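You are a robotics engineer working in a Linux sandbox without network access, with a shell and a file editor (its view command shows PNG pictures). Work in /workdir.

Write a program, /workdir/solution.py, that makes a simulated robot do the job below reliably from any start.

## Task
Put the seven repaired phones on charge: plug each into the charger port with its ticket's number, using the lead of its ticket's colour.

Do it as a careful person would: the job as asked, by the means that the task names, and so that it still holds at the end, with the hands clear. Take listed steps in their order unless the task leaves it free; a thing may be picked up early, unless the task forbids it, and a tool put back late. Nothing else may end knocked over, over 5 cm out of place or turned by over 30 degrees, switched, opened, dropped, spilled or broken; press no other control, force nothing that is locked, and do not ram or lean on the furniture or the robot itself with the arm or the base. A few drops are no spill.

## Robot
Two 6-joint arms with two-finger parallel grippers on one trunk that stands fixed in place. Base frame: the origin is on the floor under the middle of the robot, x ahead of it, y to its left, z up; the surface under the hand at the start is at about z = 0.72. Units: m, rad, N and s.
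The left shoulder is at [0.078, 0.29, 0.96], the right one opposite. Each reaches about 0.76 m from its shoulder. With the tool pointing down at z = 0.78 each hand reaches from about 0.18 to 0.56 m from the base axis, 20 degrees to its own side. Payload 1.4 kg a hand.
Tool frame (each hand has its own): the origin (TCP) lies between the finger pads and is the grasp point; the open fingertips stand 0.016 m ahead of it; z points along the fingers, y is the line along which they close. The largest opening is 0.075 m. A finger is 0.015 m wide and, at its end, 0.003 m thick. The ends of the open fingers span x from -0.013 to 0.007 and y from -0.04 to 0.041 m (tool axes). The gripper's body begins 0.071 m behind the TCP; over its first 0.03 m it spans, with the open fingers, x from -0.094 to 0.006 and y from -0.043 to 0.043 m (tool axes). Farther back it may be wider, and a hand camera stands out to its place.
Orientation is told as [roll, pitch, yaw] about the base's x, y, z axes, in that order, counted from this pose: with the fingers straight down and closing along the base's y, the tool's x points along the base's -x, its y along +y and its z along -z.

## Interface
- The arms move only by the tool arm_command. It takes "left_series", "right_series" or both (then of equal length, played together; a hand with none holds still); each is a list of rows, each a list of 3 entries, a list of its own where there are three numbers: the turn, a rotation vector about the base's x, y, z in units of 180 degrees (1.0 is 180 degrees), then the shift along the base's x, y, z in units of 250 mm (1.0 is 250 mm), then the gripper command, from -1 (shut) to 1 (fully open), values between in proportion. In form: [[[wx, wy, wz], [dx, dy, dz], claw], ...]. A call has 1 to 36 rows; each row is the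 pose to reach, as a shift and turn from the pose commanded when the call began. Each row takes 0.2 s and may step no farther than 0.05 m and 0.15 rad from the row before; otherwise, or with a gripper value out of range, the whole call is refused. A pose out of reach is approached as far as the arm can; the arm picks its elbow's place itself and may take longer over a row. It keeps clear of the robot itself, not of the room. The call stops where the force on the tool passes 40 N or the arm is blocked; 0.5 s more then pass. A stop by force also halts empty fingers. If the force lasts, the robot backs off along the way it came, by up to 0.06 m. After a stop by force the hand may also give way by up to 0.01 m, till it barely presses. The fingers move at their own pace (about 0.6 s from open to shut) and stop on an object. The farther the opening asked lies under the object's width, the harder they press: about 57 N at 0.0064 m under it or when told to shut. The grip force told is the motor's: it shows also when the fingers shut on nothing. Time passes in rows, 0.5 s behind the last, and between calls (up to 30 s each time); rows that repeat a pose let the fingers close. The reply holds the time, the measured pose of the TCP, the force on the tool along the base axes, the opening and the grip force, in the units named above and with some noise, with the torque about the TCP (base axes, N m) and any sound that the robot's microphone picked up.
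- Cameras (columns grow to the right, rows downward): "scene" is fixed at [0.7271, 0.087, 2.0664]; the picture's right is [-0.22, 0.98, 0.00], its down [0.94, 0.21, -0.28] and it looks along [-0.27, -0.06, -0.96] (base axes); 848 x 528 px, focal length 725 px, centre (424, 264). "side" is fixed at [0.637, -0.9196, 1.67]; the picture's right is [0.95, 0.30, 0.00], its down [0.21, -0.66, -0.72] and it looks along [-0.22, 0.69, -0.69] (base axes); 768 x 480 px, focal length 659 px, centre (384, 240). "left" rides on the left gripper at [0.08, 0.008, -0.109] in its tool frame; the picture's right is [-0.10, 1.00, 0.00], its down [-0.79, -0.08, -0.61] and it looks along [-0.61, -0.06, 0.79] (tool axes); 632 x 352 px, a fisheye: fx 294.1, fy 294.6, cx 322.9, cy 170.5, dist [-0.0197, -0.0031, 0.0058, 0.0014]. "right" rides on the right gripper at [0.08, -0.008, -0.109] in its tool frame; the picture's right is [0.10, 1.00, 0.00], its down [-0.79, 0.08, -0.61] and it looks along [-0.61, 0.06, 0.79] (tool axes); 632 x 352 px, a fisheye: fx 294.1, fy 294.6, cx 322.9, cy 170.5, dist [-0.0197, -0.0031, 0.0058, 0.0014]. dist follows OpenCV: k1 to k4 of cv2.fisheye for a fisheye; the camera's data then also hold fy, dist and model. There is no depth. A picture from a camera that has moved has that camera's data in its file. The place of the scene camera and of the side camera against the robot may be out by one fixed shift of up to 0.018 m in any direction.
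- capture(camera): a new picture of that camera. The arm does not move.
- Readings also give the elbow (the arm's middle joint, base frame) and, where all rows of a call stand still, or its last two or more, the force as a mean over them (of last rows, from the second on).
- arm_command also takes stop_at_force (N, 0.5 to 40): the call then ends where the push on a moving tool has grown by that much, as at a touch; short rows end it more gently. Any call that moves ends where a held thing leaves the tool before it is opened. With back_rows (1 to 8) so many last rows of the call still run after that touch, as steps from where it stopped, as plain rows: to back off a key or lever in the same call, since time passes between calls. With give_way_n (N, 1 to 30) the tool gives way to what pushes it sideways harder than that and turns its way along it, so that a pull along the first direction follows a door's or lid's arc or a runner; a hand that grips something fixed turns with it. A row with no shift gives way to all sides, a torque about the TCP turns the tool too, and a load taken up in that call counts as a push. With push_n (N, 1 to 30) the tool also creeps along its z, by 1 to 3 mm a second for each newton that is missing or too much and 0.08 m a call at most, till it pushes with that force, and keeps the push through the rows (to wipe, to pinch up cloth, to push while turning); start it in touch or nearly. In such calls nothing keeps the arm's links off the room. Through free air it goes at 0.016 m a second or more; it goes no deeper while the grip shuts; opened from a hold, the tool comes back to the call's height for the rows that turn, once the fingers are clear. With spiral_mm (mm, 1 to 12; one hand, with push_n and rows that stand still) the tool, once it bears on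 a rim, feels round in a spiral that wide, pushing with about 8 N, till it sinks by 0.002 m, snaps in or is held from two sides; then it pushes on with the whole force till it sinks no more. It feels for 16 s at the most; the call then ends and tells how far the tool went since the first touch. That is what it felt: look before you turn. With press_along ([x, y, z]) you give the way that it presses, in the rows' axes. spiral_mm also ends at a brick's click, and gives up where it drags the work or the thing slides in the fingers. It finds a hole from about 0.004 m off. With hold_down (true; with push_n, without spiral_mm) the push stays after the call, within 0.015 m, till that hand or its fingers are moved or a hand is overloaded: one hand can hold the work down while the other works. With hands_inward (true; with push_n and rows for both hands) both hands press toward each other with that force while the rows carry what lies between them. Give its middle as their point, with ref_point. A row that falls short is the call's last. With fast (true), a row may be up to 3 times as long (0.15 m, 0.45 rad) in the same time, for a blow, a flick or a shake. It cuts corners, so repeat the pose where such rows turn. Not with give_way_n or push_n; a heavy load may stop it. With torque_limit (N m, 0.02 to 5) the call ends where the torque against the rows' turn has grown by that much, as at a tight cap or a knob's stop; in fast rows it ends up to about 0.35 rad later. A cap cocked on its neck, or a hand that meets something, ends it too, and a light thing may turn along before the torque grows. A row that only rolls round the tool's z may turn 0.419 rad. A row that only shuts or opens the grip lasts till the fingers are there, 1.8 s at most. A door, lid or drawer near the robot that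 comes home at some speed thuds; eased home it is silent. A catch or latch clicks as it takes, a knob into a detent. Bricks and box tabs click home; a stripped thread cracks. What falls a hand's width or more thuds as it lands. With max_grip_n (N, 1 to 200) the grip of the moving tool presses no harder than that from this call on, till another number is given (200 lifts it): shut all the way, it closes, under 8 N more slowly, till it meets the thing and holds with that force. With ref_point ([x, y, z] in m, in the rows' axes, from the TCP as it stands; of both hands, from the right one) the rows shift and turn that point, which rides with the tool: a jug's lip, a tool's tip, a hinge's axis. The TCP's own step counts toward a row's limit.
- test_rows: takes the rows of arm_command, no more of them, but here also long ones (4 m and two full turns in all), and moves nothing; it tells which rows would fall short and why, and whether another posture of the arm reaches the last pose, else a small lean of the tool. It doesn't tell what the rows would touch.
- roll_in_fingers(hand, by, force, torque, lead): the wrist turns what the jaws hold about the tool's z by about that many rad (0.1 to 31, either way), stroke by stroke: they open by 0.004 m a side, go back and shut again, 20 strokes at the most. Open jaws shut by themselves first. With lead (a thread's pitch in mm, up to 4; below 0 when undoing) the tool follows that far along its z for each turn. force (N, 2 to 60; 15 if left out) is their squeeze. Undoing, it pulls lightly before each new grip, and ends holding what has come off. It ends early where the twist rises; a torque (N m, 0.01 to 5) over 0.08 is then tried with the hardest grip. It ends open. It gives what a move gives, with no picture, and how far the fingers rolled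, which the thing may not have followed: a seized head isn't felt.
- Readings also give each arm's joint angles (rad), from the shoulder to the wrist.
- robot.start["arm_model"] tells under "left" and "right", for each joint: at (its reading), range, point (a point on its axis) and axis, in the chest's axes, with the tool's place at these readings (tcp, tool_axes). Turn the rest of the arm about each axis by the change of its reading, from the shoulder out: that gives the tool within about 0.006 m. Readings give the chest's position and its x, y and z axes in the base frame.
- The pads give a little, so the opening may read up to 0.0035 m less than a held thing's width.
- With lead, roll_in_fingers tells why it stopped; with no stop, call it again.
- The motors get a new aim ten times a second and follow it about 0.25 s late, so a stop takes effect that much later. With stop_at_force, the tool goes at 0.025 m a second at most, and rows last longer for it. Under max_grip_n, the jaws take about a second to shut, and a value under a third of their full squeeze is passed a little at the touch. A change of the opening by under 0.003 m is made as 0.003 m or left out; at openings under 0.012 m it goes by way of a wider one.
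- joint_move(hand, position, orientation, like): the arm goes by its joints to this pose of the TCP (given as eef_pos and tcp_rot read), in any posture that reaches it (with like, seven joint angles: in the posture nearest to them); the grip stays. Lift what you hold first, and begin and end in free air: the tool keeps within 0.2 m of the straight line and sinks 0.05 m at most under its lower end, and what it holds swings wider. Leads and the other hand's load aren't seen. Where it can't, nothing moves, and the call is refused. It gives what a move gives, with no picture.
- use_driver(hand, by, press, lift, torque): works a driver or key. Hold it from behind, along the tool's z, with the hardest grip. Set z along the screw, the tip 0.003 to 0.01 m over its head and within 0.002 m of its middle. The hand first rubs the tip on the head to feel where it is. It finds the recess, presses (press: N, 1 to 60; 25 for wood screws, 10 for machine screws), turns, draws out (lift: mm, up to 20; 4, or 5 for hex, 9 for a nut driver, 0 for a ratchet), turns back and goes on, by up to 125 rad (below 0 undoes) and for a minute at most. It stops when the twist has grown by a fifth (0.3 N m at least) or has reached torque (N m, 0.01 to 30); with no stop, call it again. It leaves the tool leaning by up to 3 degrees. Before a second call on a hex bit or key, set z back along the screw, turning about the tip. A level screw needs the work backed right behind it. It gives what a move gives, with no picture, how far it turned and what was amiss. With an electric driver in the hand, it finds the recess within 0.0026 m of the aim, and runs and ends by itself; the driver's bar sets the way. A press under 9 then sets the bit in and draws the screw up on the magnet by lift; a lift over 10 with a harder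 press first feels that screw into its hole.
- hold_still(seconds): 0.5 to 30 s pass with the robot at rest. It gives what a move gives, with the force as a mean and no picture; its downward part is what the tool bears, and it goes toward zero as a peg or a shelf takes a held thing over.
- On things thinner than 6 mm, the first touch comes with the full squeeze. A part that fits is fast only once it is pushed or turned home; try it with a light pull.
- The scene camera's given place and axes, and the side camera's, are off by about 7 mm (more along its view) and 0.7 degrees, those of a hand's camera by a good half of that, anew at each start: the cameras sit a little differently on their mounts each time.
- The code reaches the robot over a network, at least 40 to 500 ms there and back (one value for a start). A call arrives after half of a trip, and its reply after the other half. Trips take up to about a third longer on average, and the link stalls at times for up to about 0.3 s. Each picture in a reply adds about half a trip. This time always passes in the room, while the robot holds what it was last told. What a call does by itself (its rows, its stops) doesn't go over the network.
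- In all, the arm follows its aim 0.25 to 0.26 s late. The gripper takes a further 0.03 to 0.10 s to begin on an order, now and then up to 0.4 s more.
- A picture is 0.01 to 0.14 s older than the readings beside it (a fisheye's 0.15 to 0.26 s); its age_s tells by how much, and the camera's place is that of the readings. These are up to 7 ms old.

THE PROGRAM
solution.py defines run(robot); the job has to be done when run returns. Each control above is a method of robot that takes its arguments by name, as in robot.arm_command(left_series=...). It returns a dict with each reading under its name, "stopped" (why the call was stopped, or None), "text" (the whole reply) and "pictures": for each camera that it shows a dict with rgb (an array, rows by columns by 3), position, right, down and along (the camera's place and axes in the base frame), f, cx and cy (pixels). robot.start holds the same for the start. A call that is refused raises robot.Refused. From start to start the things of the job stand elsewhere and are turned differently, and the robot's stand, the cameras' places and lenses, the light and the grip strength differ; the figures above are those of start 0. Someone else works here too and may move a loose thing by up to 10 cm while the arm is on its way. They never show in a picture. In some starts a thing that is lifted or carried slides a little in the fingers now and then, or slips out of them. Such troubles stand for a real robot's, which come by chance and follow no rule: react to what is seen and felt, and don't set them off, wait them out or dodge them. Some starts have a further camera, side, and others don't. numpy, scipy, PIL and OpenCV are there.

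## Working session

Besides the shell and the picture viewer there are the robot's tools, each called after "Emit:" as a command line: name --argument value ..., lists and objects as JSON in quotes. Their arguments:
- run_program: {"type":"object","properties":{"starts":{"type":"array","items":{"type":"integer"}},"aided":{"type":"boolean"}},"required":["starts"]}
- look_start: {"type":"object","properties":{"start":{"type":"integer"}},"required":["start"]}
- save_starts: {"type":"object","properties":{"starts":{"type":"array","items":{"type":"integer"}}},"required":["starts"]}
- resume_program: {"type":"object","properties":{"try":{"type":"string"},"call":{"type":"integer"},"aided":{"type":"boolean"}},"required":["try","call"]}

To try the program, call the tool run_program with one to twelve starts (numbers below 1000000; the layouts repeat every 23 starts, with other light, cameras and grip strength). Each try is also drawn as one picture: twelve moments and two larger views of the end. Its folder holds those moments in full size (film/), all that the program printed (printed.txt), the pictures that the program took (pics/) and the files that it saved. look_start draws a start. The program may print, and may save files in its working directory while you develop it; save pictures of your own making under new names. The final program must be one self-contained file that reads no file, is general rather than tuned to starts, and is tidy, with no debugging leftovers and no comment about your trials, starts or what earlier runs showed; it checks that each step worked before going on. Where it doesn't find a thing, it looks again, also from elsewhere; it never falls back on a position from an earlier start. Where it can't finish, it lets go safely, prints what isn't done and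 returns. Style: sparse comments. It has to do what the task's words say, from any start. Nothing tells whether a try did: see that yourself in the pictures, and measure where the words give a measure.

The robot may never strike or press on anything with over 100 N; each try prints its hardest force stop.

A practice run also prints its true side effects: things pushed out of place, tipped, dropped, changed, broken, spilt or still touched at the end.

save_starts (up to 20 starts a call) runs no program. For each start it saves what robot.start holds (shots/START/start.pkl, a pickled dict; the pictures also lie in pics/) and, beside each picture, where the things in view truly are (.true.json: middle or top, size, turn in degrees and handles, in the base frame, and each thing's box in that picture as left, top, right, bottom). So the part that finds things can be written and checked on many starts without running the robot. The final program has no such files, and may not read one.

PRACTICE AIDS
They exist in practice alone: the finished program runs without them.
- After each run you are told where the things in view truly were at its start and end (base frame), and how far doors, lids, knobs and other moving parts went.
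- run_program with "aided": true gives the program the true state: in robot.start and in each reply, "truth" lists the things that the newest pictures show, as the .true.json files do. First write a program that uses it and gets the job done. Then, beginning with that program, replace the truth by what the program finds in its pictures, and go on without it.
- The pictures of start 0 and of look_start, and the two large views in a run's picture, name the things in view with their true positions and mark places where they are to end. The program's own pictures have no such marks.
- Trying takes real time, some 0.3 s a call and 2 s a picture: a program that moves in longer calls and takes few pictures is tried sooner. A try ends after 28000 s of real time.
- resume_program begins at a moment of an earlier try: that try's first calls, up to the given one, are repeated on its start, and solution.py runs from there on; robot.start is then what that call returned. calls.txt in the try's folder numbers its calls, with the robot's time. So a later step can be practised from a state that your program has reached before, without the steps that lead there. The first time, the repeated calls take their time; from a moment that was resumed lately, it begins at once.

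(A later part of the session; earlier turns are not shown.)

```bash
cd /workdir && sed -n 1447,1957p solution.py
```

```text
# ---------------------------------------------------------------- handling one plug

SEEMING_TILT = np.radians(2.5)


class Caught(Trouble):
    """The lead didn't come free of another one."""


class Handler(Observer):
    """Picks plugs up, carries them, lays them down and plugs them in."""

    def __init__(self, robot):
        super().__init__(robot)
        self.askew = Counter()

    def take(self, key, arms, careful):
        """Lifts a plug off the table, with one of these arms if it can.

        Tells the arm, whether the plug sits fit for its port and whether a lead crossed it."""
        choices = arms, [arm for arm in self.arms if arm not in arms]
        options = lambda: grips(choices, self.bench.loose[key], directions=(False,) if careful else (False, True))
        for _ in range(4):
            grip = next(options(), None)
            if grip is None:
                self.search(key, 2)
                if not any(options()):
                    raise Trouble('it lies out of reach')
            elif found := self.approach(key, grip):
                view, plug, crossed = found
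                clutter, opening = opening_for(view, plug, grip)
                looped = crossed and key[1] is NARROW and view.crossed(plug, view.share[key[0]]) > 8
                if careful and (clutter > 0.1 or looped):
                    raise Trouble('a lead lies in the way')
                if not (self.askew[key] % 3 and self.stroke_flat(grip, plug, opening)):
                    self.close_on(grip, plug, opening)
                if not 4.6 * MM < grip.arm.opening < WIDE.width + (1.6 if crossed else 0.8) * MM:
                    raise Trouble('the fingers did not close on it alone')
                if twin(key) in self.bench.seated and abs(grip.arm.opening - twin(key)[1].width) < 0.8 * MM:
                    raise Trouble('the fingers closed on its other plug')
                return grip.arm, self.take_up(plug, grip, crossed), crossed
        raise Trouble('it could not be made out')

    def approach(self, key, grip):
        """Brings the open fingers over a plug and looks at it closely; tells nothing if it doesn't lie as planned."""
        (colour, kind), arm = key, grip.arm
        planned = self.bench.loose[key].pose
        self.make_way(arm)
        arm.set_jaws(breadth(kind, grip) + 14 * MM)
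        hovers = [grip_pose(planned, kind, grip, along, 0.05) for along in (-0.03, -0.015, 0)]
        self.travel(arm, next(filter(arm.can_reach, hovers), hovers[-1]))
        overview = self.look(arm)
        if kind not in self.note_plugs(colour, [overview], reach=0.15):
            if not self.search(key, 4):
                raise Trouble('it was not found')
            return None
        pose = self.bench.loose[key].pose
        pose = pose @ flat(0, 0, 0, np.pi * (pose[:3, 0] @ planned[:3, 0] < -0.85))
        change = gap(pose, planned)
        if norm(change[3:]) > 0.035 or abs(change[2]) > 0.5 or not can_work_at(arm, grip_pose(pose, kind, grip)):
            return None
        self.travel(arm, grip_pose(pose, kind, grip, lift=0.018), 0.05)
        view = self.look(arm)
        plug, reverse = (view.fit_plug(colour, kind, pose @ flat(0, 0, 0, yaw), close=True) for yaw in (0, np.pi))
        if plug.misfit > 0.2:
            on_edge = kind._replace(width=kind.height, height=kind.width)
            upright = view.fit_plug(colour, on_edge, shifted(pose, Z * (kind.width - kind.height) / 2), close=True)
            if upright.misfit < 0.5 * plug.misfit:
                plug = upright
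        if plug.misfit > min(0.55, 1.5 * reverse.misfit + 0.02):
            self.bench.loose[key] = min(plug, reverse, key=lambda fit: fit.misfit)._replace(kind=kind)
            return None
        return view, plug._replace(kind=kind), view.crossed(plug, view.leads) > 12

    def close_on(self, grip, thing, opening):
        arm = grip.arm
        if abs(opening - arm.opening) > 3 * MM:
            arm.work_jaws(opening)
        arm.touch_down(grip_pose(thing.pose, thing.kind, grip, -arm.overreach, -3 * MM))
        arm.work_jaws(0)

    def stroke_flat(self, grip, plug, opening):
        """Grips a plug that its kinked cable may prop up: lightly and from above, sliding down to the table."""
        arm, tool = grip.arm, grip_pose(plug.pose, plug.kind, grip, -grip.arm.overreach)
        arm.set_jaws(opening)
        above = shifted(tool, Z * (plug.kind.height - 1.5 * MM))
        arm.move(above, stride=0.004)
        arm.move(nudged(above, gap(above, arm.pose) * [0, 0, 0, 1, 1, 1]))
        arm.work_jaws(0, LIGHT)
        if arm.opening < 4.6 * MM:
            return False
        for push in (4, 6, 8):
            shares = (0.3, 0.6, 0.8, 1, 1, 1, 0.6, 0.2)
            arm.play([arm.aim_for(shifted(tool, -Z * 2 * MM * share), -Z * push * share, FINGER_TIP) for share in shares])
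            if fingertip_height(arm.pose) < MM:
                break
        arm.work_jaws(0)
        return True

    def take_up(self, plug, grip, crossed):
        """Measures how the plug sits in the fingers and lifts it; tells whether it sits fit for its port."""
        arm, kind = grip.arm, plug.kind
        lying = centred(inv(arm.pose) @ plug.pose)
        view = self.look(arm)
        height, guess = fingertip_height(arm.pose), arm.pose @ lying
        guess = flat(*guess[:2, 3], kind.height / 2 + (height if height < 1.8 * MM else 0), heading(guess))
        plug = view.fit_plug(plug.colour, kind, guess, ((guess[:3, 0] * MM,), ()), close=True)
        inset = apply(inv(plug.pose) @ arm.pose, FINGER_TIP)[0] + kind.length / 2
        arm.held = plug._replace(pose=centred(inv(arm.pose) @ (plug.pose if plug.misfit < 0.35 else guess)))
        square = grip[1:3] == (WORKING_LEAN, False) and plug.misfit < 0.35 and arm.holds_flat(kind)
        arm.overreach = np.clip(arm.overreach + 0.5 * (square and not grip.twist) * (inset - INSET), -2 * MM, 5 * MM)
        fit = square and -3 * MM < inset < (6.2 if kind is WIDE else 9) * MM
        arm.squeeze = FIRM if fit and not crossed else GENTLE
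        self.lift(arm, -0.035 * crossed * guess[:3, 0])
        fit &= arm.holds_flat(kind)
        arm.squeeze = FIRM if fit else GENTLE
        self.askew[plug[:2]] += not (crossed or arm.holds_flat(kind))
        return fit

    def lift(self, arm, draw):
        """Draws what is held out from under other leads, then raises it."""
        route = [pose for pose in (shifted(arm.pose, Z * 3 * MM + draw * share) for share in (0, 0.5, 1))
                 if can_work_at(arm, pose)] or [arm.pose]
        arm.move(*route, shifted(route[-1], Z * (CARRY_HEIGHT - route[-1][2, 3])), stride=0.012, rest=0)

    def take_by_cable(self, key, skip):
        """Takes a lead by its cable, near a plug that can't be gripped; tells the arm."""
        colour, kind = key
        view = self.look_down_on(apply(self.bench.loose[key].pose, -0.025 * X))
        self.note_plugs(colour, [view], reach=0.1)
        plug, anchored = self.bench.loose[key], twin(key) in self.bench.seated
        point = apply(plug.pose, -0.025 * X)[:2]
        strands, usable = view.strands(colour, point), lambda strand: not anchored or runs_into(strand, plug)
        if skip and not any(map(usable, strands)):
            usable = lambda strand: not trails(strand, self.bench.ports[twin(key)])
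        strands = list(filter(usable, strands))
        arms = sorted(self.arms, key=lambda arm: arm is not self.arm_for(point[1]))
        choices = ((strand, grip) for strand in strands[3 * skip:] or strands
                   for grip in grips([arms], strand, (12, 0, -10, 25), twists=(0.0,)))
        strand, grip = next(choices, (None, None))
        if strand is None:
            self.search(key, 16)
            raise Trouble('no bare stretch of its cable was found')
        arm = grip.arm
        self.make_way(arm)
        arm.set_jaws(14 * MM)
        self.travel(arm, grip_pose(strand.pose, CABLE, grip, lift=0.03))
        changes = [gap(seen.pose, strand.pose) for seen in filter(usable, self.look(arm).strands(colour, point))]
        change = min(changes, key=lambda change: norm(change[3:]), default=np.ones(6))
        if norm(change[3:]) < 0.02:
            strand = strand._replace(pose=nudged(strand.pose, np.r_[0, 0, np.arctan(np.tan(change[2])), change[3:]]))
        self.close_on(grip, strand, 14 * MM)
        if not 0.5 * MM < arm.opening < 7.5 * MM:
            raise Trouble('the fingers did not close on its cable alone')
        end = strand.pose @ flat(np.clip(strand.distance + 0.025, 0.03, 0.06), 0, 1.5 * MM)
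        arm.held = Plug(colour, kind, inv(arm.pose) @ end, 0.0, 0.0)
        self.lift(arm, -0.045 * end[:3, 0])
        return arm

    def press_home(self, key, out):
        """Grips a plug that stands `out` from its seat and pushes it in."""
        (_, kind), port, arm = key, self.bench.ports[key], self.bench.inserters[key][0]
        tool = shifted(grip_at_port(arm, kind, port), -X * out)
        self.make_way(arm)
        arm.set_jaws(kind.width + 8 * MM)
        self.travel(arm, shifted(tool, Z * 0.025))
        self.look(arm)
        arm.move(tool, stride=0.006)
        arm.work_jaws(0)
        if abs(arm.opening - kind.width) > 1.3 * MM:
            raise Trouble('the fingers did not close on it alone')
        arm.held = Plug(*key, centred(inv(arm.pose) @ shifted(seated_pose(port, kind), -X * out)), 0.0, 0.0)
        arm.squeeze = FIRM
        insertion = Insertion(arm, port)
        insertion.press(np.zeros(3), [(x / MM, 0, 2) for x in np.arange(kind.shell - out, kind.shell - 3 * MM, 3 * MM)])
        insertion.push_home(-np.inf)
        self.leave_seated(arm)

    def carry(self, arm, goal, top):
        self.follow(arm, arch(arm, goal, self.bench.place(twin(arm.held[:2])), top), goal @ inv(arm.held.pose), ease=3)

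    def hang_over(self, arm, spot, aside, goal):
        """Lifts the whole lead clear of the others and lets it down at the spot; the held plug ends at the goal."""
        up, down = ascent(arm), descent(arm, spot, aside)
        arm.move(*up, ease=6, rest=0)
        across = [shifted(down[0], Y * (y - down[0][1, 3])) for y in np.linspace(up[-1][1, 3], down[0][1, 3], 5)[1:-1]]
        arm.move(*(aloft(arm, pose, HANGING_HEIGHT) for pose in across), down[0], ease=7, rest=12)
        self.follow(arm, down, goal @ inv(arm.held.pose), stride=0.024, ease=5)

    def hang_at_phone(self, arm):
        """Lets the lead down at its phone, and again if its wide plug lands where a narrow end will run over it."""
        bench, key, side, aside = self.bench, arm.held[:2], 1, ASIDE[NARROW]
        spot = self.standoff(key)
        lookouts = [frame((x, spot[1, 3], 0.085), turn(Y * 0.35)) for x in (-0.1, -0.085, -0.07, -0.055)]
        lookout = next((pose for pose in lookouts if arm.can_reach(pose @ inv(arm.held.pose))), lookouts[-1])
        unseen = 0
        for _ in range(4):
            bench.sides[key[0]] = side
            bench.guess(twin(key), (LANDING_X, spot[1, 3] + side * LANDING_ASIDE))
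            self.hang_over(arm, spot, side * aside, lookout)
            if arm.opening < 0.4 * MM:
                raise Trouble('it left the fingers')
            view = self.look(arm)
            self.check_lane(view, key[0])
            seen, landed = self.note_plugs(key[0], [view], leeway=0.015), bench.loose[twin(key)].pose
            if not seen or abs(landed[0, 3] - LANDING_X) > 0.05 or abs(heading(landed)) > 1.3:
                unseen, aside = unseen + 1, aside + 0.012
                if unseen == 2 and bench.detours[key[0]] <= MOST_DETOURS:
                    bench.detours[key[0]] += 1
                    raise Caught('its other end does not come down beside it')
                continue
            ends, slant = side * (apply(landed, np.outer([-0.012, 0.02], X))[:, 1] - spot[1, 3]), side * heading(landed)
            # A lead that hangs face down curls the other way, and comes to lie across its own wide plug.
            curled = 0.008 < ends.mean() - aside + 0.03 * slant < 0.07
            room = max(bench.room(key, side), 0.028) + 0.012 * curled
            if curled and bench.room(key, -side) > 0.022:
                side, aside = -side, ASIDE[NARROW]
            elif ends.min() > 0.012 and ends.max() < room and abs(slant) < 0.9:
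                break
            else:
                wish = room - 0.012 if curled else min(LANDING_ASIDE, 0.006 + room / 2)
                aside += np.clip(0.7 * (wish - ends.mean()), -0.02, 0.02)
        if key in self.bench.pulled_out:
            return self.bring_to_port(arm)
        self.follow(arm, [shifted(spot, Z * 0.015 - X * 0.01) @ inv(arm.held.pose)], spot @ inv(arm.held.pose), stride=0.015)

    def check_lane(self, view, colour):
        """Makes sure that no loose lead has been dragged to where this one is to stay."""
        bench, lane = self.bench, laid(self.bench.home(colour), False)
        x, y = np.mgrid[BIGHTS_FROM:-0.01:MM, lane.low:lane.high:MM]
        for other in COLOURS:
            lie = bench.lie(other)
            if other != colour and lie.loose and (lie.high < lane.low or lie.low > lane.high):
                area = view.cable(other, np.dstack([x, y, 0 * x + 2 * MM])).sum()
                if area > 250 and bench.detours[colour] < MOST_DETOURS:
                    bench.detours[colour] += 1
                    raise Trouble('another lead has fallen into its lane')

    def look_over(self, arm, spot):
        """Two views of a spot, from either side, with the plug in hand."""
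        views = []
        for side in sorted((1, -1), key=lambda side: side * (spot[1, 3] - arm.pose[1, 3])):
            tools = [shifted(spot, Z * 0.045 + Y * side * y) @ inv(arm.held.pose) for y in (0.025, 0)]
            self.travel(arm, next(filter(arm.can_reach, tools), tools[-1]), CARRY_HEIGHT)
            views.append(self.look(arm))
        self.note_plugs(arm.held.colour, views, reach=0.2)
        return views

    def set_down(self, arm, spots, taker=None):
        """Lays the held plug on the clearest of the spots."""
        held = arm.held
        spot = clearest(spots, arm, taker, self.look_over(arm, clearest(spots, arm, taker)))
        tool = spot @ inv(held.pose)
        self.travel(arm, shifted(tool, Z * 0.012), CARRY_HEIGHT, rest=0)
        arm.touch_down(shifted(tool, -Z * MM))
        self.bench.loose[held[:2]] = held._replace(pose=spot)
        self.bench.used_spots[held[:2]].append(spot[:2, 3])
        if -2 * MM < arm.opening - held.kind.height < 0.8 * MM:
            self.tip_over(arm, (-1) ** len(self.bench.used_spots[held[:2]]))
        self.let_go(arm, 14 * MM)

    def tip_over(self, arm, side):
        """Lets go of a plug that stands on its edge and pushes it over with a fingertip."""
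        kind, arm.held = arm.held.kind, None
        arm.work_jaws(arm.opening + 18 * MM)
        raised = shifted(arm.pose, Z * (0.65 * kind.width - fingertip_height(arm.pose)))
        arm.move(raised, shifted(raised, raised[:3, 1] * side * 0.022), stride=0.005)

    def let_go(self, arm, spare):
        arm.held = None
        arm.work_jaws(min(arm.opening + spare, FULL_OPENING))
        here = arm.pose
        if here[2, 3] < 0.1:
            back = -0.025 * X * (here[0, 3] > -0.06)
            self.follow(arm, [shifted(here, Z * 0.02 + back / 5)], shifted(here, Z * max(0.03, 0.075 - here[2, 3]) + back),
                        stride=0.015)

    def check_hold(self, arm, view, heed_tilt=None):
        """Follows a small slide or tilt of the plug in the fingers; tells whether it followed a tilt.

        Shadow can feign a tilt, so unless told otherwise it heeds one only where the plug shows clearly."""
        held = arm.held
        guess = arm.pose @ held.pose
        across = np.cross(guess[:3, 3] - view.pose[:3, 3], guess[:3, 1])
        shifts = (across / norm(across) * MM,)
        plug = view.fit_plug(held.colour, held.kind, guess, (shifts, ()), close=True)
        tilted = view.fit_plug(held.colour, held.kind, guess, (shifts, (guess[:3, 1] / 20,)), close=True)
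        tilt = gap(tilted.pose, guess)[:3] @ guess[:3, 1] - SEEMING_TILT
        if held.colour == 'white':
            tilt = max(tilt, 0)
        if heed_tilt is None:
            plain = tilt > np.radians(6.3) and tilted.misfit < 0.45 * plug.misfit
            heed_tilt = (plug.seen > 0.72 or plain) and held.colour != 'white'
        leaning = heed_tilt and abs(tilt) > np.radians(3.5)
        if leaning:
            plug = tilted._replace(pose=nudged(tilted.pose, np.r_[-SEEMING_TILT * guess[:3, 1], 0, 0, 0]))
        slide = norm(gap(plug.pose, guess)[3:])
        if min(plug.misfit, tilted.misfit) > 0.4 or slide > 4 * MM or not -8 < np.degrees(tilt) < 14:
            raise Trouble('it slid in the fingers')
        if slide > 0.6 * MM or leaning:
            arm.held = plug._replace(pose=centred(inv(arm.pose) @ plug.pose))
        return leaning

    def standoff(self, key):
        return frame(self.bench.ports[key] - X * STANDOFF - tip_of(key[1]))

    def bring_to_port(self, arm):
        """Carries the held plug to its port. A phone that its plug has drawn out of its bay is eased back on the way."""
        key = arm.held[:2]
        spot, drawn = self.standoff(key), key in self.bench.pulled_out and key[1] is NARROW
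        self.carry(arm, shifted(spot, -X * 0.025 * drawn), 0.2)
        if drawn:
            self.look(arm)
            route = [(-0.025, 0.012, 0), (STANDOFF + MM, 0.012, 0), (0, 0.012, 0), (0, 0, 0)]
            arm.move(*(shifted(spot, shift) @ inv(arm.held.pose) for shift in route), stride=0.006)

    def plug_in(self, arm):
        held, heed_tilt, arm.squeeze = arm.held, None, FIRM
        self.askew[held[:2]] += 1
        for _ in range(2):
            arm.held, view = held, self.look(arm)
            heed_tilt = not self.check_hold(arm, view, heed_tilt)
            with suppress(Missed):
                Insertion(arm, view.find_port(self.bench.ports[held[:2]], held.kind)).run()
                return self.leave_seated(arm)
        raise Trouble('it would not go into its port')

    def leave_seated(self, arm):
        arm.play([arm.joints], rest=0)
        self.bench.seat(arm.held[:2])
        self.askew[arm.held[:2]] = 0
        self.let_go(arm, 8 * MM)

    def lay_aside(self, arm, wish, taker):
        spots = self.bench.resting_spots(arm, wish, taker)
        spot = clearest(spots, arm, taker)
        if norm((spot - arm.pose)[:2, 3]) > 0.07:
            self.carry(arm, shifted(spot, Z * 0.045), 0)
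        self.set_down(arm, spots, taker)

    def recover(self):
        """Lays down what is still held and lifts the hands clear."""
        for arm in self.arms:
            held, place = arm.held, (arm.pose @ arm.held.pose)[:2, 3] if arm.held else None
            if held:
                self.bench.guess(held[:2], place)
                self.disturbed = True
                with suppress(Trouble):
                    if arm.opening > 0.4 * MM:
                        arm.move(shifted(arm.pose, X * min(0, -0.05 - place[0])), stride=0.01, rest=0)
                        anchored = twin(held[:2]) in self.bench.seated
                        self.lay_aside(arm, self.bench.beside(held[:2]) if anchored else place[1], arm if anchored else None)
            if arm.held or arm.pose[2, 3] < 0.05:
                with suppress(Trouble):
                    self.let_go(arm, 10 * MM)
                for key in self.bench.loose_keys(held.colour) if held else ():
                    self.search(key, 4)
            if arm.body_gap(arm.pose, arm.joints) < -6 * MM:
                with suppress(Trouble):
                    arm.move(shifted(arm.pose, (0.03, 0, 0.01)))


# ---------------------------------------------------------------- the job

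MOST_TURNS, MOST_TURNS_PER_LEAD, INSPECTIONS = 70, 24, 3


class Job(Handler):
    def __init__(self, robot):
        super().__init__(robot)
        self.turns, self.setbacks, self.crossings = Counter(), Counter(), Counter()

    def shift(self, arm, fit, lane):
        """Moves the held lead to a lane; if that is by its phone and the grip allows, it is plugged in there."""
        bench, key = self.bench, arm.held[:2]
        if not can_hang(arm, lane, 0.01):
            lane = bench.free_lanes([bench.lie(colour) for colour in COLOURS if colour != key[0]], [arm])[0][1]
        side = np.sign(ASIDE[key[1]])
        bench.guess(twin(key), (RESTING_X, lane + side * SPACING / 2))
        bench.traces.pop(key[0], None)
        bench.detours[key[0]] += lane != bench.home(key[0])
        if fit and key[1] is NARROW and lane == bench.home(key[0]) and arm in bench.inserters[key]:
            self.hang_at_phone(arm)
            self.plug_in(arm)
        else:
            spots = bench.resting_spots(arm, lane - side * SPACING / 2)
            spot = clearest(spots, arm, arm)
            self.hang_over(arm, spot, ASIDE[key[1]] + side * 0.01, shifted(spot, Z * 0.045))
            self.set_down(arm, spots)

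    def sort(self, colour, lane):
        """Moves a loose lead. After each setback it is taken in another way."""
        bench, setbacks, source = self.bench, int(self.setbacks[colour]), self.bench.lie(colour)
        ends, way = bench.loose_keys(colour), setbacks % 6
        arms = sorted(self.arms, key=lambda arm: -SIDES[arm.side] * (lane + self.calibration.rack[1, 3]))
        if way % 3 == 2:
            arm, fit = self.take_by_cable(ends[way // 3], setbacks // 6), False
        else:
            careful = way < 2 and self.turns[colour] < MOST_TURNS_PER_LEAD / 2
            arm, fit, _ = self.take(ends[way % 3], [arm for arm in arms if can_hang(arm, lane)], careful)
        if way % 3 == 2 or arm.held.pose[1, 1] < 0 or not arm.holds_flat(arm.held.kind):
            # Hung up by its cable or by a plug that is held backwards or askew, the lead would kink.
            self.lay_aside(arm, arm.pose[1, 3], None)
            self.setbacks[colour] += 1 if way % 3 == 2 else 0.5
            self.disturbed = True
        else:
            self.setbacks[colour] = 0
            self.shift(arm, fit, lane)
            self.check_neighbours(colour, source)

    def check_neighbours(self, colour, source):
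        """Looks whether the loose leads that lay next to this one were dragged along with it."""
        bench, (low, high) = self.bench, np.sort(source[1:5])[[0, -1]]
        near = [other for other in COLOURS if other != colour and (lie := bench.lie(other)).loose
                and min(lie[1:5]) < high + 0.02 and max(lie[1:5]) > low - 0.02]
        view = None
        for other in sorted(near, key=lambda other: bench.lie(other).lane):
            keys, lane, self.setbacks[other] = bench.loose_keys(other), bench.lie(other).lane, 0
            if not view or abs(view.pose[1, 3] - lane) > 0.11:
                view = self.look_from(self.arm_for(lane), -0.19, (lane + source.lane) / 2, 0.17, 15)
            before = np.array([bench.place(key) for key in keys])
            seen = self.note_plugs(other, [view], reach=0.15)
            if len(seen) < 2 or norm(before - [bench.place(key) for key in keys], axis=1).max() > 0.025:
                self.disturbed = True
                break

    def finish(self, colour):
        """Plugs in the second end of a lead. A plug that can't be taken is moved by its cable."""
        bench, setbacks, (key,) = self.bench, int(self.setbacks[colour]), self.bench.loose_keys(colour)
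        inserters = bench.inserters[key]
        if setbacks % 3 == 2:
            arm, fit, crossed = self.take_by_cable(key, setbacks // 3), False, True
        else:
            arm, fit, crossed = self.take(key, inserters, careful=False)
            self.crossings[colour] += crossed
            crossed &= self.crossings[colour] % 3 > 0
        self.setbacks[colour] = 0
        if crossed:
            # A lead that is caught in the grip would drag its phone along, so this plug goes only a short way.
            self.lay_aside(arm, arm.pose[1, 3] + np.clip(bench.beside(key) - arm.pose[1, 3], -0.04, 0.04), arm)
        elif fit and arm in inserters:
            self.bring_to_port(arm)
            self.plug_in(arm)
        else:
            self.lay_aside(arm, bench.beside(key), arm if arm in inserters else inserters[0])

    def take_turn(self, colours):
        """Sorts loose leads first. Then the leads are finished from the charger outward, so none covers a plug."""
        loose = {colour: 0.15 * self.setbacks[colour] for colour in colours if self.bench.lie(colour).loose}
        if loose and self.disturbed:
            self.note_leads(self.look_round())
        inmost = min(colours, key=lambda colour: abs(self.bench.ports[colour, NARROW][1]))
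        colour, lane = self.bench.next_shift(loose) if loose else (inmost, None)
        self.turns[colour] += 1
        try:
            self.sort(colour, lane) if loose else self.finish(colour)
        except Trouble as trouble:
            self.setbacks[colour] += 0.5 if any(arm.held for arm in self.arms) and not isinstance(trouble, Caught) else 1
            self.recover()

    def inspect(self):
        """Looks at every plug that was put in; tells whether all of them are still seated."""
        view, all_seated = None, True
        for arm in self.arms:
            arm.popped = False
        for key in sorted(self.bench.seated, key=lambda key: self.bench.ports[key][1]):
            port = self.bench.ports[key]
            outs = [self.how_far_out(view, key) if view and abs(view.pose[1, 3] - port[1]) < 0.09 else np.inf]
            for x, y, z in ((-0.06, 0.03, 0.11), (-0.04, 0, 0.08), (-0.07, -0.03, 0.12)):
                if min(outs) > SEATED_WITHIN:
                    view = self.look_from(self.arm_for(port[1]), x, port[1] + y, z, WORKING_LEAN)
                    outs.append(self.how_far_out(view, key))
            out, second = sorted(outs + [np.inf])[:2]
            if out > SEATED_WITHIN:
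                view, all_seated = None, False
                self.bench.guess(key, port[:2] - (0.06, 0))
                self.bench.pulled_out.add(key)
                if out < key[1].shell + 3 * MM or second < out + 4 * MM:
                    with suppress(Trouble):
                        self.press_home(key, out)
                    self.recover()
        return all_seated

    def unfinished(self):
        return [colour for colour in COLOURS if self.bench.loose_keys(colour)
                and self.turns[colour] < MOST_TURNS_PER_LEAD and self.turns.total() < MOST_TURNS]

    def work(self):
        self.locate_rack()
        self.survey()
        for _ in range(INSPECTIONS):
            while colours := self.unfinished():
                self.take_turn(colours)
                if any(arm.popped for arm in self.arms):
                    self.inspect()
            if self.inspect():
                break
        self.make_way(None)


def run(robot):
    job = Job(robot)
    try:
        job.work()
    except (Trouble, robot.Refused) as trouble:
        print('Stopped early: %s.' % trouble)
        with suppress(robot.Refused):
            job.recover()
    for colour, kind in itertools.product(COLOURS, KINDS):
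        if (colour, kind) not in job.bench.seated:
            print('Not done: the %s plug of the %s lead is not in its port.' % (kind.name, colour))
```

```bash
cd /workdir && cat dev/raw.py; ls runs/041_start3001/pics/*.png | sed 's/.*\///' | tr '\n' ' ' | cut -c1-4000; echo; awk '{print $1,$2,$4}' runs/041_start3001/calls.txt | awk 'NR%50==0' | tr '\n' ';'
```

```text
# raw.py out cols scale run calls... : whole looks, turned so that the rack is on top
import sys
exec(open('/workdir/dev/vn.py').read().split("if __name__")[0])
ims=[]
for a in sys.argv[4:]:
    if a.startswith('runs'): V=views_of(a); continue
    c=min(V,key=lambda k:abs(k-int(a))); im=cv2.resize(V[c]['rgb'][290::-1,-40:40:-1,::-1].copy(),None,fx=float(sys.argv[3]),fy=float(sys.argv[3]),interpolation=cv2.INTER_AREA)
    cv2.putText(im,str(c),(3,14),0,.5,(0,255,255),1); ims.append(im)
cv2.imwrite(sys.argv[1],tile(ims,int(sys.argv[2])))
000_left.png 000_right.png 000_scene.png 000_side.png 002_left.png 004_right.png 008_left.png 011_left.png 013_left.png 016_left.png 018_left.png 022_right.png 025_right.png 027_right.png 030_right.png 032_right.png 036_left.png 039_left.png 043_left.png 050_left.png 052_left.png 064_left.png 068_right.png 070_right.png 074_right.png 082_right.png 084_right.png 092_right.png 094_right.png 097_right.png 1001_left.png 1003_left.png 1006_left.png 1009_left.png 1019_left.png 1021_left.png 1024_left.png 1027_left.png 1037_right.png 1039_right.png 1041_right.png 1044_left.png 1046_left.png 104_right.png 107_right.png 117_right.png 121_left.png 125_right.png 127_right.png 130_right.png 136_right.png 139_right.png 149_right.png 152_left.png 155_left.png 159_left.png 161_left.png 164_left.png 172_left.png 174_left.png 180_left.png 183_left.png 185_left.png 187_left.png 189_left.png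 191_left.png 195_right.png 197_right.png 199_right.png 201_right.png 203_right.png 206_right.png 208_right.png 211_right.png 218_right.png 220_right.png 228_left.png 231_right.png 233_right.png 239_left.png 241_left.png 244_left.png 250_left.png 252_left.png 263_right.png 265_right.png 268_right.png 275_right.png 277_right.png 284_left.png 286_left.png 291_left.png 297_left.png 299_left.png 305_left.png 307_left.png 309_left.png 312_left.png 318_left.png 320_left.png 330_right.png 332_right.png 335_right.png 342_right.png 344_right.png 351_right.png 353_right.png 355_right.png 357_right.png 365_left.png 367_left.png 373_left.png 375_left.png 381_left.png 383_left.png 385_left.png 387_left.png 389_left.png 392_right.png 394_right.png 396_right.png 399_right.png 401_right.png 403_right.png 405_right.png 408_right.png 414_right.png 418_right.png 421_right.png 423_right.png 430_left.png 432_left.png 435_left.png 437_left.png 439_left.png 442_right.png 444_right.png 446_right.png 448_right.png 450_right.png 453_left.png 455_left.png 459_left.png 464_left.png 466_left.png 476_right.png 479_right.png 481_right.png 484_right.png 487_right.png 489_right.png 496_left.png 498_left.png 500_left.png 502_left.png 504_left.png 507_right.png 509_right.png 512_right.png 514_right.png 516_right.png 518_right.png 520_right.png 526_right.png 528_right.png 533_right.png 535_right.png 545_left.png 547_left.png 549_left.png 551_left.png 553_left.png 556_right.png 558_right.png 560_right.png 562_right.png 564_right.png 567_right.png 569_right.png 572_right.png 577_right.png 581_right.png 584_right.png 586_right.png 594_left.png 596_left.png 598_left.png 600_left.png 602_left.png 605_right.png 607_right.png 609_right.png 611_right.png 613_right.png 615_right.png 617_right.png 620_right.png 624_right.png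 626_right.png 633_left.png 635_left.png 637_left.png 639_left.png 641_left.png 644_right.png 646_right.png 648_right.png 650_right.png 652_right.png 654_right.png 656_right.png 663_right.png 665_right.png 671_right.png 673_right.png 680_left.png 682_left.png 684_left.png 686_left.png 688_left.png 691_right.png 693_right.png 695_right.png 697_right.png 700_right.png 702_right.png 704_right.png 707_right.png 712_right.png 716_right.png 720_right.png 725_right.png 727_right.png 736_right.png 738_right.png 745_right.png 747_right.png 754_right.png 756_right.png 763_right.png 765_right.png 771_right.png 773_right.png 776_right.png 779_right.png 790_right.png 792_right.png 796_right.png 799_right.png 810_right.png 812_right.png 814_right.png 820_right.png 822_right.png 829_right.png 831_right.png 836_right.png 838_right.png 844_right.png 846_right.png 848_right.png 855_right.png 857_right.png 863_right.png 865_right.png 870_right.png 872_right.png 878_right.png 880_right.png 882_right.png 888_right.png 890_right.png 896_right.png 898_right.png 905_right.png 907_right.png 913_right.png 915_right.png 917_right.png 920_right.png 923_right.png 925_right.png 932_left.png 934_left.png 937_left.png 940_left.png 950_right.png 952_right.png 955_right.png 958_right.png 961_right.png 967_right.png 96

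50 116.5 capture;100 244.5 arm_command;150 359.7 capture;200 487.4 arm_command;250 604.8 arm_command;300 731.9 arm_command;350 829.6 arm_command;400 950.5 capture;450 1066.4 capture;500 1170.8 arm_command;550 1293.9 arm_command;600 1402.2 arm_command;650 1506.5 arm_command;700 1644.6 arm_command;750 1750.1 capture;800 1844.5 capture;850 1937.2 arm_command;900 2032.4 arm_command;950 2132.6 arm_command;
```

```bash
cd /workdir && cat > dev/sheet.py <<'E'
import sys, glob, os, cv2, numpy as np
out,cols,sc,run=sys.argv[1],int(sys.argv[2]),float(sys.argv[3]),sys.argv[4]
ims=[]
for a in sys.argv[5:]:
    f=glob.glob('%s/pics/%03d_*.png'%(run,int(a)))[0]
    im=cv2.imread(f)[290::-1,-40:40:-1].copy()
    im=cv2.resize(im,None,fx=sc,fy=sc,interpolation=cv2.INTER_AREA)
    cv2.putText(im,os.path.basename(f)[:-4],(3,14),0,.5,(0,255,255),1); ims.append(im)
while len(ims)%cols: ims.append(0*ims[0])
cv2.imwrite(out,np.vstack([np.hstack(ims[i:i+cols]) for i in range(0,len(ims),cols)]))
E
python3 dev/sheet.py v/a.png 4 0.62 runs/041_start3001 707 712 716 720 725 727 736 738 745 747 754 756 763 765 771 773 776 779 790 792 796 799 810 812
python3 dev/sheet.py v/b.png 4 0.62 runs/041_start3001 814 820 822 829 831 836 838 844 846 848 855 857 863 865 870 872 878 880 882 888 890 896 898 905 907 913 915 917
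```

```text
(no output)
```

View /workdir/v/a.png

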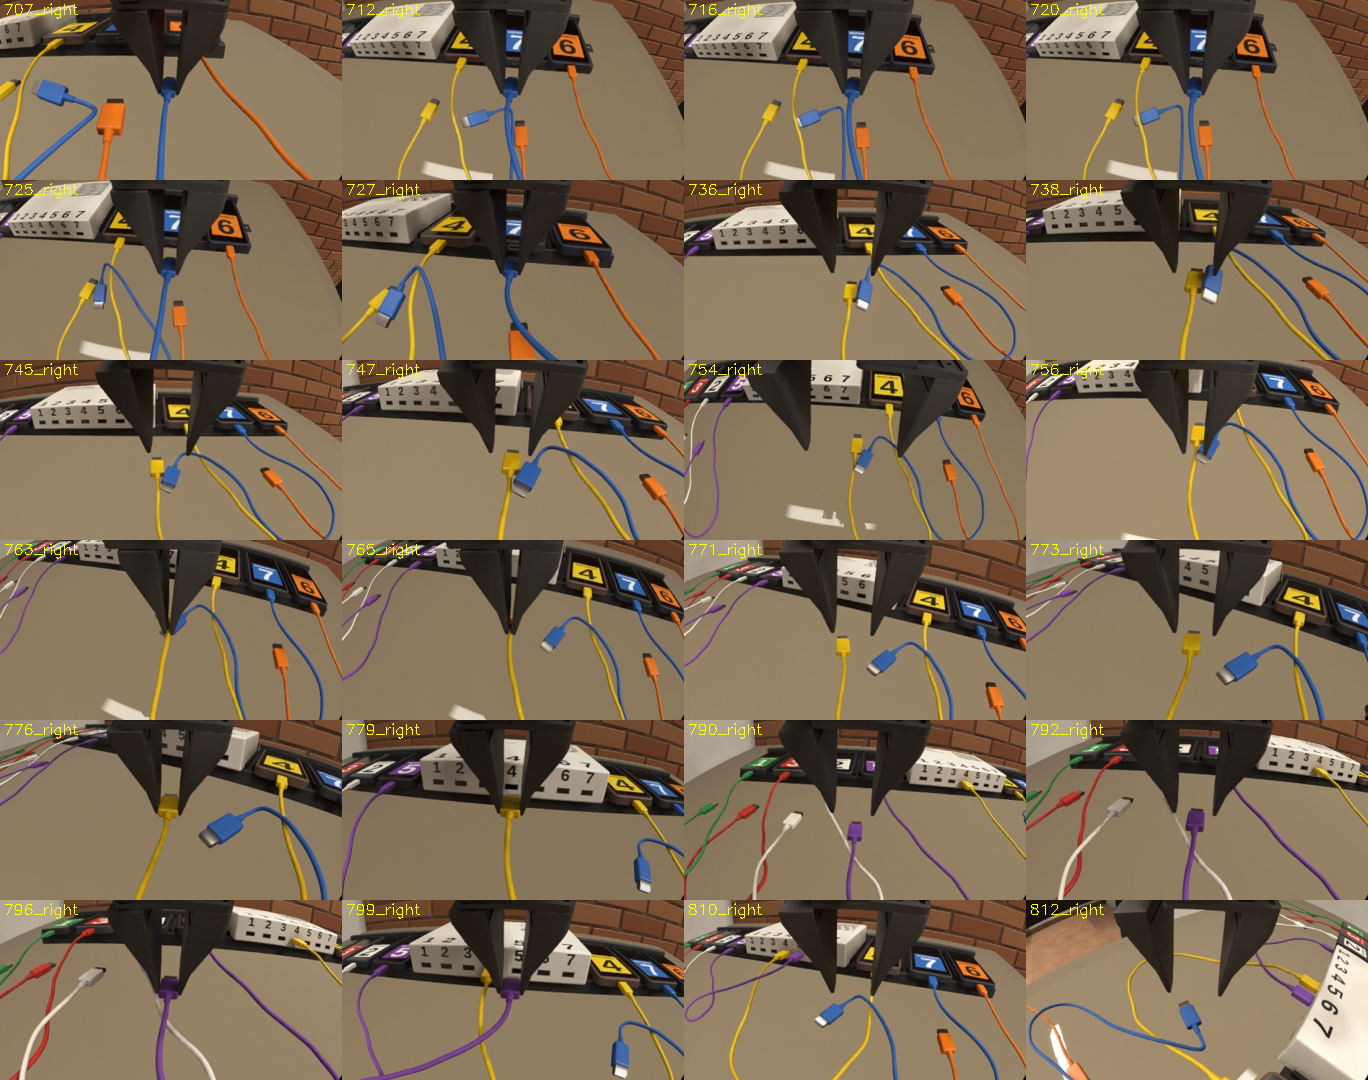

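View /workdir/v/b.png

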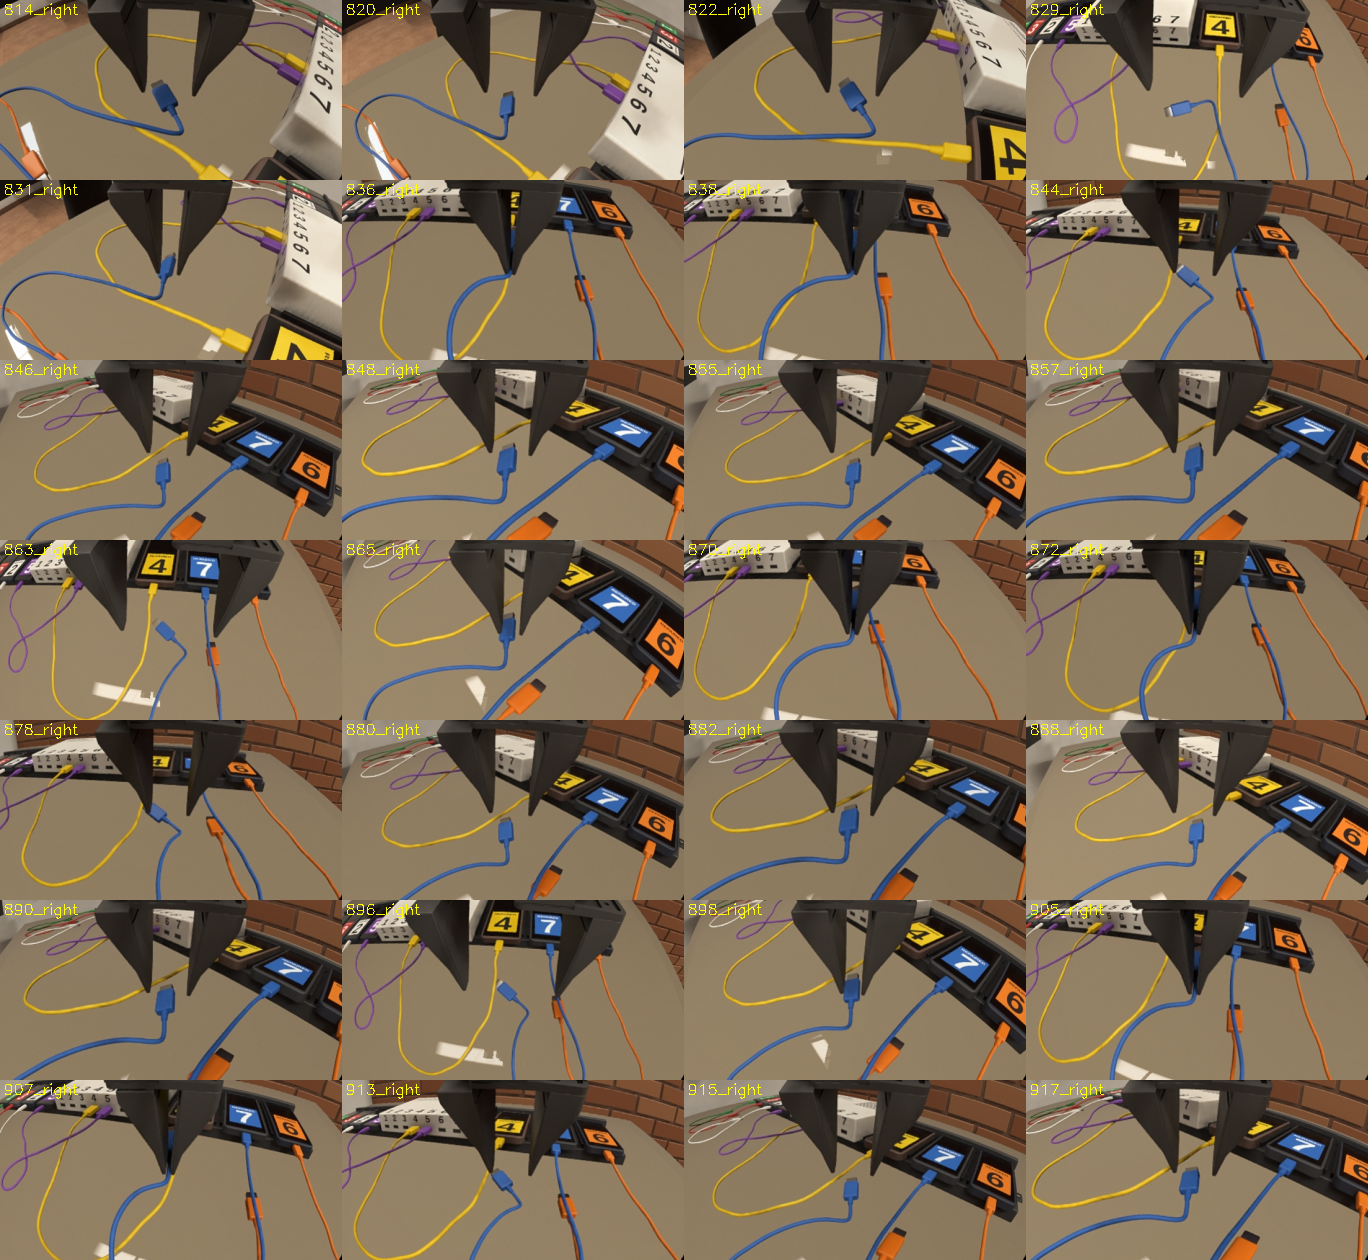

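```bash
cd /workdir && cat runs/041_start3001/pics/848_right.json | cut -c1-600; echo; grep -n "^WIDE\|^NARROW\|^CABLE\|^GENTLE\|^FIRM\|LIGHT" solution.py | head; python3 - <<'E'
import cv2, numpy as np, glob
ims=[]
for n in (707,814,822,848,857,882,890,917):
    f=glob.glob('/workdir/runs/041_start3001/pics/%03d_*.png'%n)[0]
    im=cv2.imread(f)[::-1,::-1]
    im=im[130:300,220:400] if n!=707 else im[130:300,60:240]
    im=cv2.resize(im,None,fx=1.9,fy=1.9,interpolation=cv2.INTER_CUBIC); cv2.putText(im,str(n),(3,14),0,.5,(0,255,255),1); ims.append(im)
cv2.imwrite('/workdir/v/c.png',np.vstack([np.hstack(ims[:4]),np.hstack(ims[4:])]))
E
python3 dev/sheet.py v/a.png 5 0.5 runs/041_start3001 453 455 459 464 466 476 479 481 484 487 489 512 516 518 520 526 528 533 535 564 567 569 572 577 581 584 586 613 615 617 620 624 626 652 654 656 663 665 671 673 702 704; sed -n 626,828p solution.py
```

```text
{"position": [0.3878, -0.3529, 0.8187], "right": [-0.8182, 0.5732, -0.0442], "down": [0.195, 0.3491, 0.9166], "along": [0.5408, 0.7414, -0.3974], "f": 294.1, "cx": 322.9, "cy": 170.5, "fy": 294.6, "dist": [-0.0197, -0.0031, 0.0058, 0.0014], "model": "fisheye", "age_s": 0.259}

322:WIDE = Kind('wide', 25 * MM, 15.5 * MM, 7.6 * MM, 10 * MM)
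323:NARROW = Kind('narrow', 22 * MM, 11.5 * MM, 6.4 * MM, 6.5 * MM)
325:CABLE = Kind('cable', 17 * MM, 3.8 * MM, 3.8 * MM, 0)
632:LIGHT, GENTLE, FIRM = 3, 15, 200
809:        self.play([], rest=10 if self.squeeze == LIGHT else 5)
1535:        arm.work_jaws(0, LIGHT)
# ---------------------------------------------------------------- arms

JOINTS = [0, 1, 3, 4, 5, 6]
STIFFNESS = np.array([80, 80, 80, 10, 10, 10.0])
DOWN = np.diag([-1.0, 1.0, -1.0])
FULL_OPENING = 0.075
LIGHT, GENTLE, FIRM = 3, 15, 200
BODY_FRONT, BODY_TOP = 0.199, 0.895
RANGES = {'left': (-0.26, 0.47), 'right': (-0.45, 0.30)}


class Trouble(Exception):
    """A step that didn't work and may be tried again."""


def hand(x, y, z, yaw=0.0, lean=25):
    """A tool pose with the fingers leaning forward by `lean` degrees."""
    return frame((x, y, z), turn(Z * yaw) @ turn(-Y * np.radians(lean)) @ DOWN)


def camera_pose(picture):
    return frame(picture['position'], squared(np.transpose([picture[k] for k in ('right', 'down', 'along')])))


class Chain:
    def __init__(self, model, chest):
        self.home, self.limits, points, axes = (np.array(model[k])[JOINTS] for k in ('at', 'range', 'point', 'axis'))
        self.points, self.axes = points + chest, axes / norm(axes, axis=1, keepdims=True)
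        self.tool = frame(np.add(model['tcp'], chest), squared(model['tool_axes']).T)

    def forward(self, joints):
        pose, axes, points = np.eye(4), [], []
        for axis, point, spin in zip(self.axes, self.points, turn(self.axes * (joints - self.home)[:, None])):
            axes.append(pose[:3, :3] @ axis)
            points.append(apply(pose, point))
            pose = pose @ frame(point - spin @ point, spin)
        pose = pose @ self.tool
        return pose, np.c_[axes, np.cross(axes, pose[:3, 3] - points)].T

    def room(self, joints):
        return min((joints - self.limits[:, 0]).min(), (self.limits[:, 1] - joints).min(), joints[2] - 0.35)

    def inverse(self, goal, joints=None):
        joints = self.home if joints is None else joints
        for _ in range(25):
            pose, jacobian = self.forward(joints)
            error = gap(goal, pose)
            if abs(error).max() < 2e-5:
                break
            step = np.linalg.solve(jacobian.T @ jacobian + 1e-5 * np.eye(6), jacobian.T @ error)
            joints = joints + step * min(1, 0.4 / abs(step).max())
        return joints, norm(error)


class Calibration:
    """Kalman filter for the rack's place and for each arm's joint offsets."""

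    def __init__(self):
        self.state = np.zeros(28)
        self.variance = np.diag(np.r_[0.3, 0.3, 0.004, 0.3, ([0.03] * 6 + [0.004] * 3 + [0.002] * 3) * 2] ** 2)
        self.state[0] = 0.5

    def parts(self, side, state=None):
        state = self.state if state is None else state
        own = state[4:16] if side == 'left' else state[16:]
        return flat(state[0], state[1], TABLE_HEIGHT + state[2], state[3]), own[:6], nudged(np.eye(4), own[6:])

    @property
    def rack(self):
        return self.parts('left')[0]

    def tool(self, arm, state=None):
        rack, offsets, wrist = self.parts(arm.side, state)
        return inv(rack) @ arm.chain.forward(arm.joints + offsets)[0] @ arm.model_error @ wrist

    def update(self, arm, fit):
        noise = inv(fit.information) + np.diag(np.repeat([0.004, 0.0015], 3) ** 2)
        state = self.state
        for _ in range(3):
            camera = self.tool(arm, state) @ arm.mount
            slope = np.array([gap(self.tool(arm, state + d) @ arm.mount, camera) for d in 1e-5 * np.eye(28)]).T / 1e-5
            gain = self.variance @ slope.T @ inv(slope @ self.variance @ slope.T + noise)
            state = self.state + gain @ (gap(fit.pose, camera) + slope @ (state - self.state))
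        self.state, self.variance = state, self.variance - gain @ slope @ self.variance


class Arm:
    def __init__(self, robot, side, calibration):
        self.robot, self.side, self.calibration, self.range = robot, side, calibration, RANGES[side]
        self.chain = Chain(robot.start['arm_model'][side], np.array(robot.start['chest position']))
        self.read(robot.start)
        picture = robot.start['pictures'][side]
        self.lens = Lens(picture)
        self.given_mount = self.mount = inv(self.reading) @ camera_pose(picture)
        self.backdrop = grey_of(picture['rgb'])
        self.commanded, self.correction = self.reading, np.zeros(6)
        self.claw, self.squeeze, self.held, self.overreach, self.popped = 1.0, FIRM, None, 1 * MM, False

    def read(self, reply):
        value = lambda name: np.array(reply[self.side + '_' + name])
        self.reading = frame(value('eef_pos'), Rotation.from_euler('xyz', value('tcp_rot')).as_matrix() @ DOWN)
        self.joints, self.opening = value('joint angles')[JOINTS], float(value('gripper_width'))

    @property
    def model_error(self):
        return inv(self.chain.forward(self.joints)[0]) @ self.reading

    @property
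    def pose(self):
        """Where the tool truly is, in the rack's frame."""
        return nudged(self.calibration.tool(self), self.correction)

    def solve(self, goal):
        """The joint angles for a pose, and how far in rad they stay from their ends; below 0 if it's out of reach."""
        rack, offsets, wrist = self.calibration.parts(self.side)
        joints, miss = self.chain.inverse(rack @ nudged(goal, -self.correction) @ inv(self.model_error @ wrist))
        return joints - offsets, -1.0 if miss > 1e-3 else self.chain.room(joints - offsets)

    def body_gap(self, goal, joints):
        """How far the hand, as it stands or as its joints read, stays ahead of the robot's body."""
        poses = self.calibration.rack @ goal, self.chain.forward(joints)[0] @ self.model_error
        x, _, z = np.vstack([apply(pose, [self.mount[:3, 3], (0.03, 0, 0.02)]) for pose in poses]).T
        return np.where(z < BODY_TOP, x - BODY_FRONT, np.inf).min()

    def can_reach(self, goal):
        """Whether the joints allow the pose, clear of the robot's body and of the other, parked hand."""
        joints, room = self.solve(goal)
        inward = SIDES[self.side] * (goal[1, 3] - self.range[self.side == 'right'])
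        return inward > 0 and room > 0.05 and self.body_gap(goal, joints) > 0

    def aim_for(self, goal, force=None, at=None):
        """The aim under which the soft joints bring the tool to `goal` while it pushes with `force`."""
        joints, room = self.solve(goal)
        if room < -0.1:
            raise Trouble('the %s arm cannot reach there' % self.side)
        if force is not None:
            axes = self.calibration.rack[:3, :3]
            load = np.r_[axes @ np.cross(goal[:3, :3] @ at, force), axes @ force]
            joints = joints + self.chain.forward(joints)[1].T @ load / STIFFNESS
        return joints

    def play(self, aims, stride=0.03, rest=2, ease=1):
        """Goes through joint angles, smoothed over `ease` rows; tells whether it was stopped, and what was heard."""
        error, forward = self.model_error, lambda joints: self.chain.forward(joints)[0]
        path = [self.chain.inverse(self.commanded @ inv(error), self.joints)[0]]
        for aim in aims:
            probes = [forward(joints) for joints in np.linspace(path[-1], aim, 5)]
            longest = max(max(norm(step[3:]) / stride, norm(step[:3]) / 0.12) for step in map(gap, probes[1:], probes))
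            path += list(np.linspace(path[-1], aim, int(4 * longest) + 2)[1:])
        path = path[:1] * (ease - 1) + path[1:] + path[-1:] * (rest + ease - 1)
        path, heard = [forward(np.mean(path[k:k + ease], 0)) @ error for k in range(len(path) - ease + 1)], ''
        while path:
            steps = [gap(pose, self.commanded) for pose in path[:36]]
            rows = [[list(step[:3] / np.pi), list(step[3:] / 0.25), self.claw] for step in steps]
            try:
                reply = self.robot.arm_command(**{self.side + '_series': rows}, max_grip_n=self.squeeze)
            except self.robot.Refused:
                self.commanded = self.reading
                return True, heard
            self.read(reply)
            heard += ' '.join(line for line in reply['text'].splitlines() if line.startswith('heard'))
            self.popped |= 'pop' in heard
            if reply['stopped'] or 'out of reach' in reply['text']:
                self.commanded = self.reading
                return True, heard
            self.commanded, path = path[:36][-1], path[36:]
        return False, heard

    def move(self, *goals, **pace):
        stopped, _ = self.play([self.aim_for(goal) for goal in goals], **pace)
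        if stopped:
            raise Trouble('the %s arm was stopped on its way' % self.side)
        self.commanded = nudged(self.commanded, 0.5 * gap(self.reading, self.commanded))

    def touch_down(self, goal):
        self.play([self.aim_for(shifted(goal, Z * height * MM)) for height in (12, 8, 5.5, 3.5, 1.7, 0)], stride=0.006)

    def set_jaws(self, opening):
        self.claw = float(np.clip(2 * opening / FULL_OPENING - 1, -1, 1))

    def work_jaws(self, opening, squeeze=GENTLE):
        self.set_jaws(opening)
        self.squeeze = FIRM if opening else squeeze
        self.play([], rest=10 if self.squeeze == LIGHT else 5)

    def holds_flat(self, kind):
        return -1.2 * MM < self.opening - kind.width < 0.3 * MM

    def picture(self):
        picture = self.robot.capture(camera=self.side)['pictures'][self.side]
        self.reading = camera_pose(picture) @ inv(self.given_mount)
        if self.opening > FULL_OPENING - MM:
            self.backdrop = np.maximum(self.backdrop, grey_of(picture['rgb']))
        return picture['rgb']

    def find_mount(self):
        """Places the camera on the hand by the open fingers, which stay dark in every picture."""
        fit = fit_edges(self.lens, self.backdrop, self.given_mount, finger_edges(FULL_OPENING), (0.005, 0.004),
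                        (22, 16, 12, 8, 5, 4, 3, 2, 2))
        if fit.share > 0.6:
            self.mount = fit.pose
```

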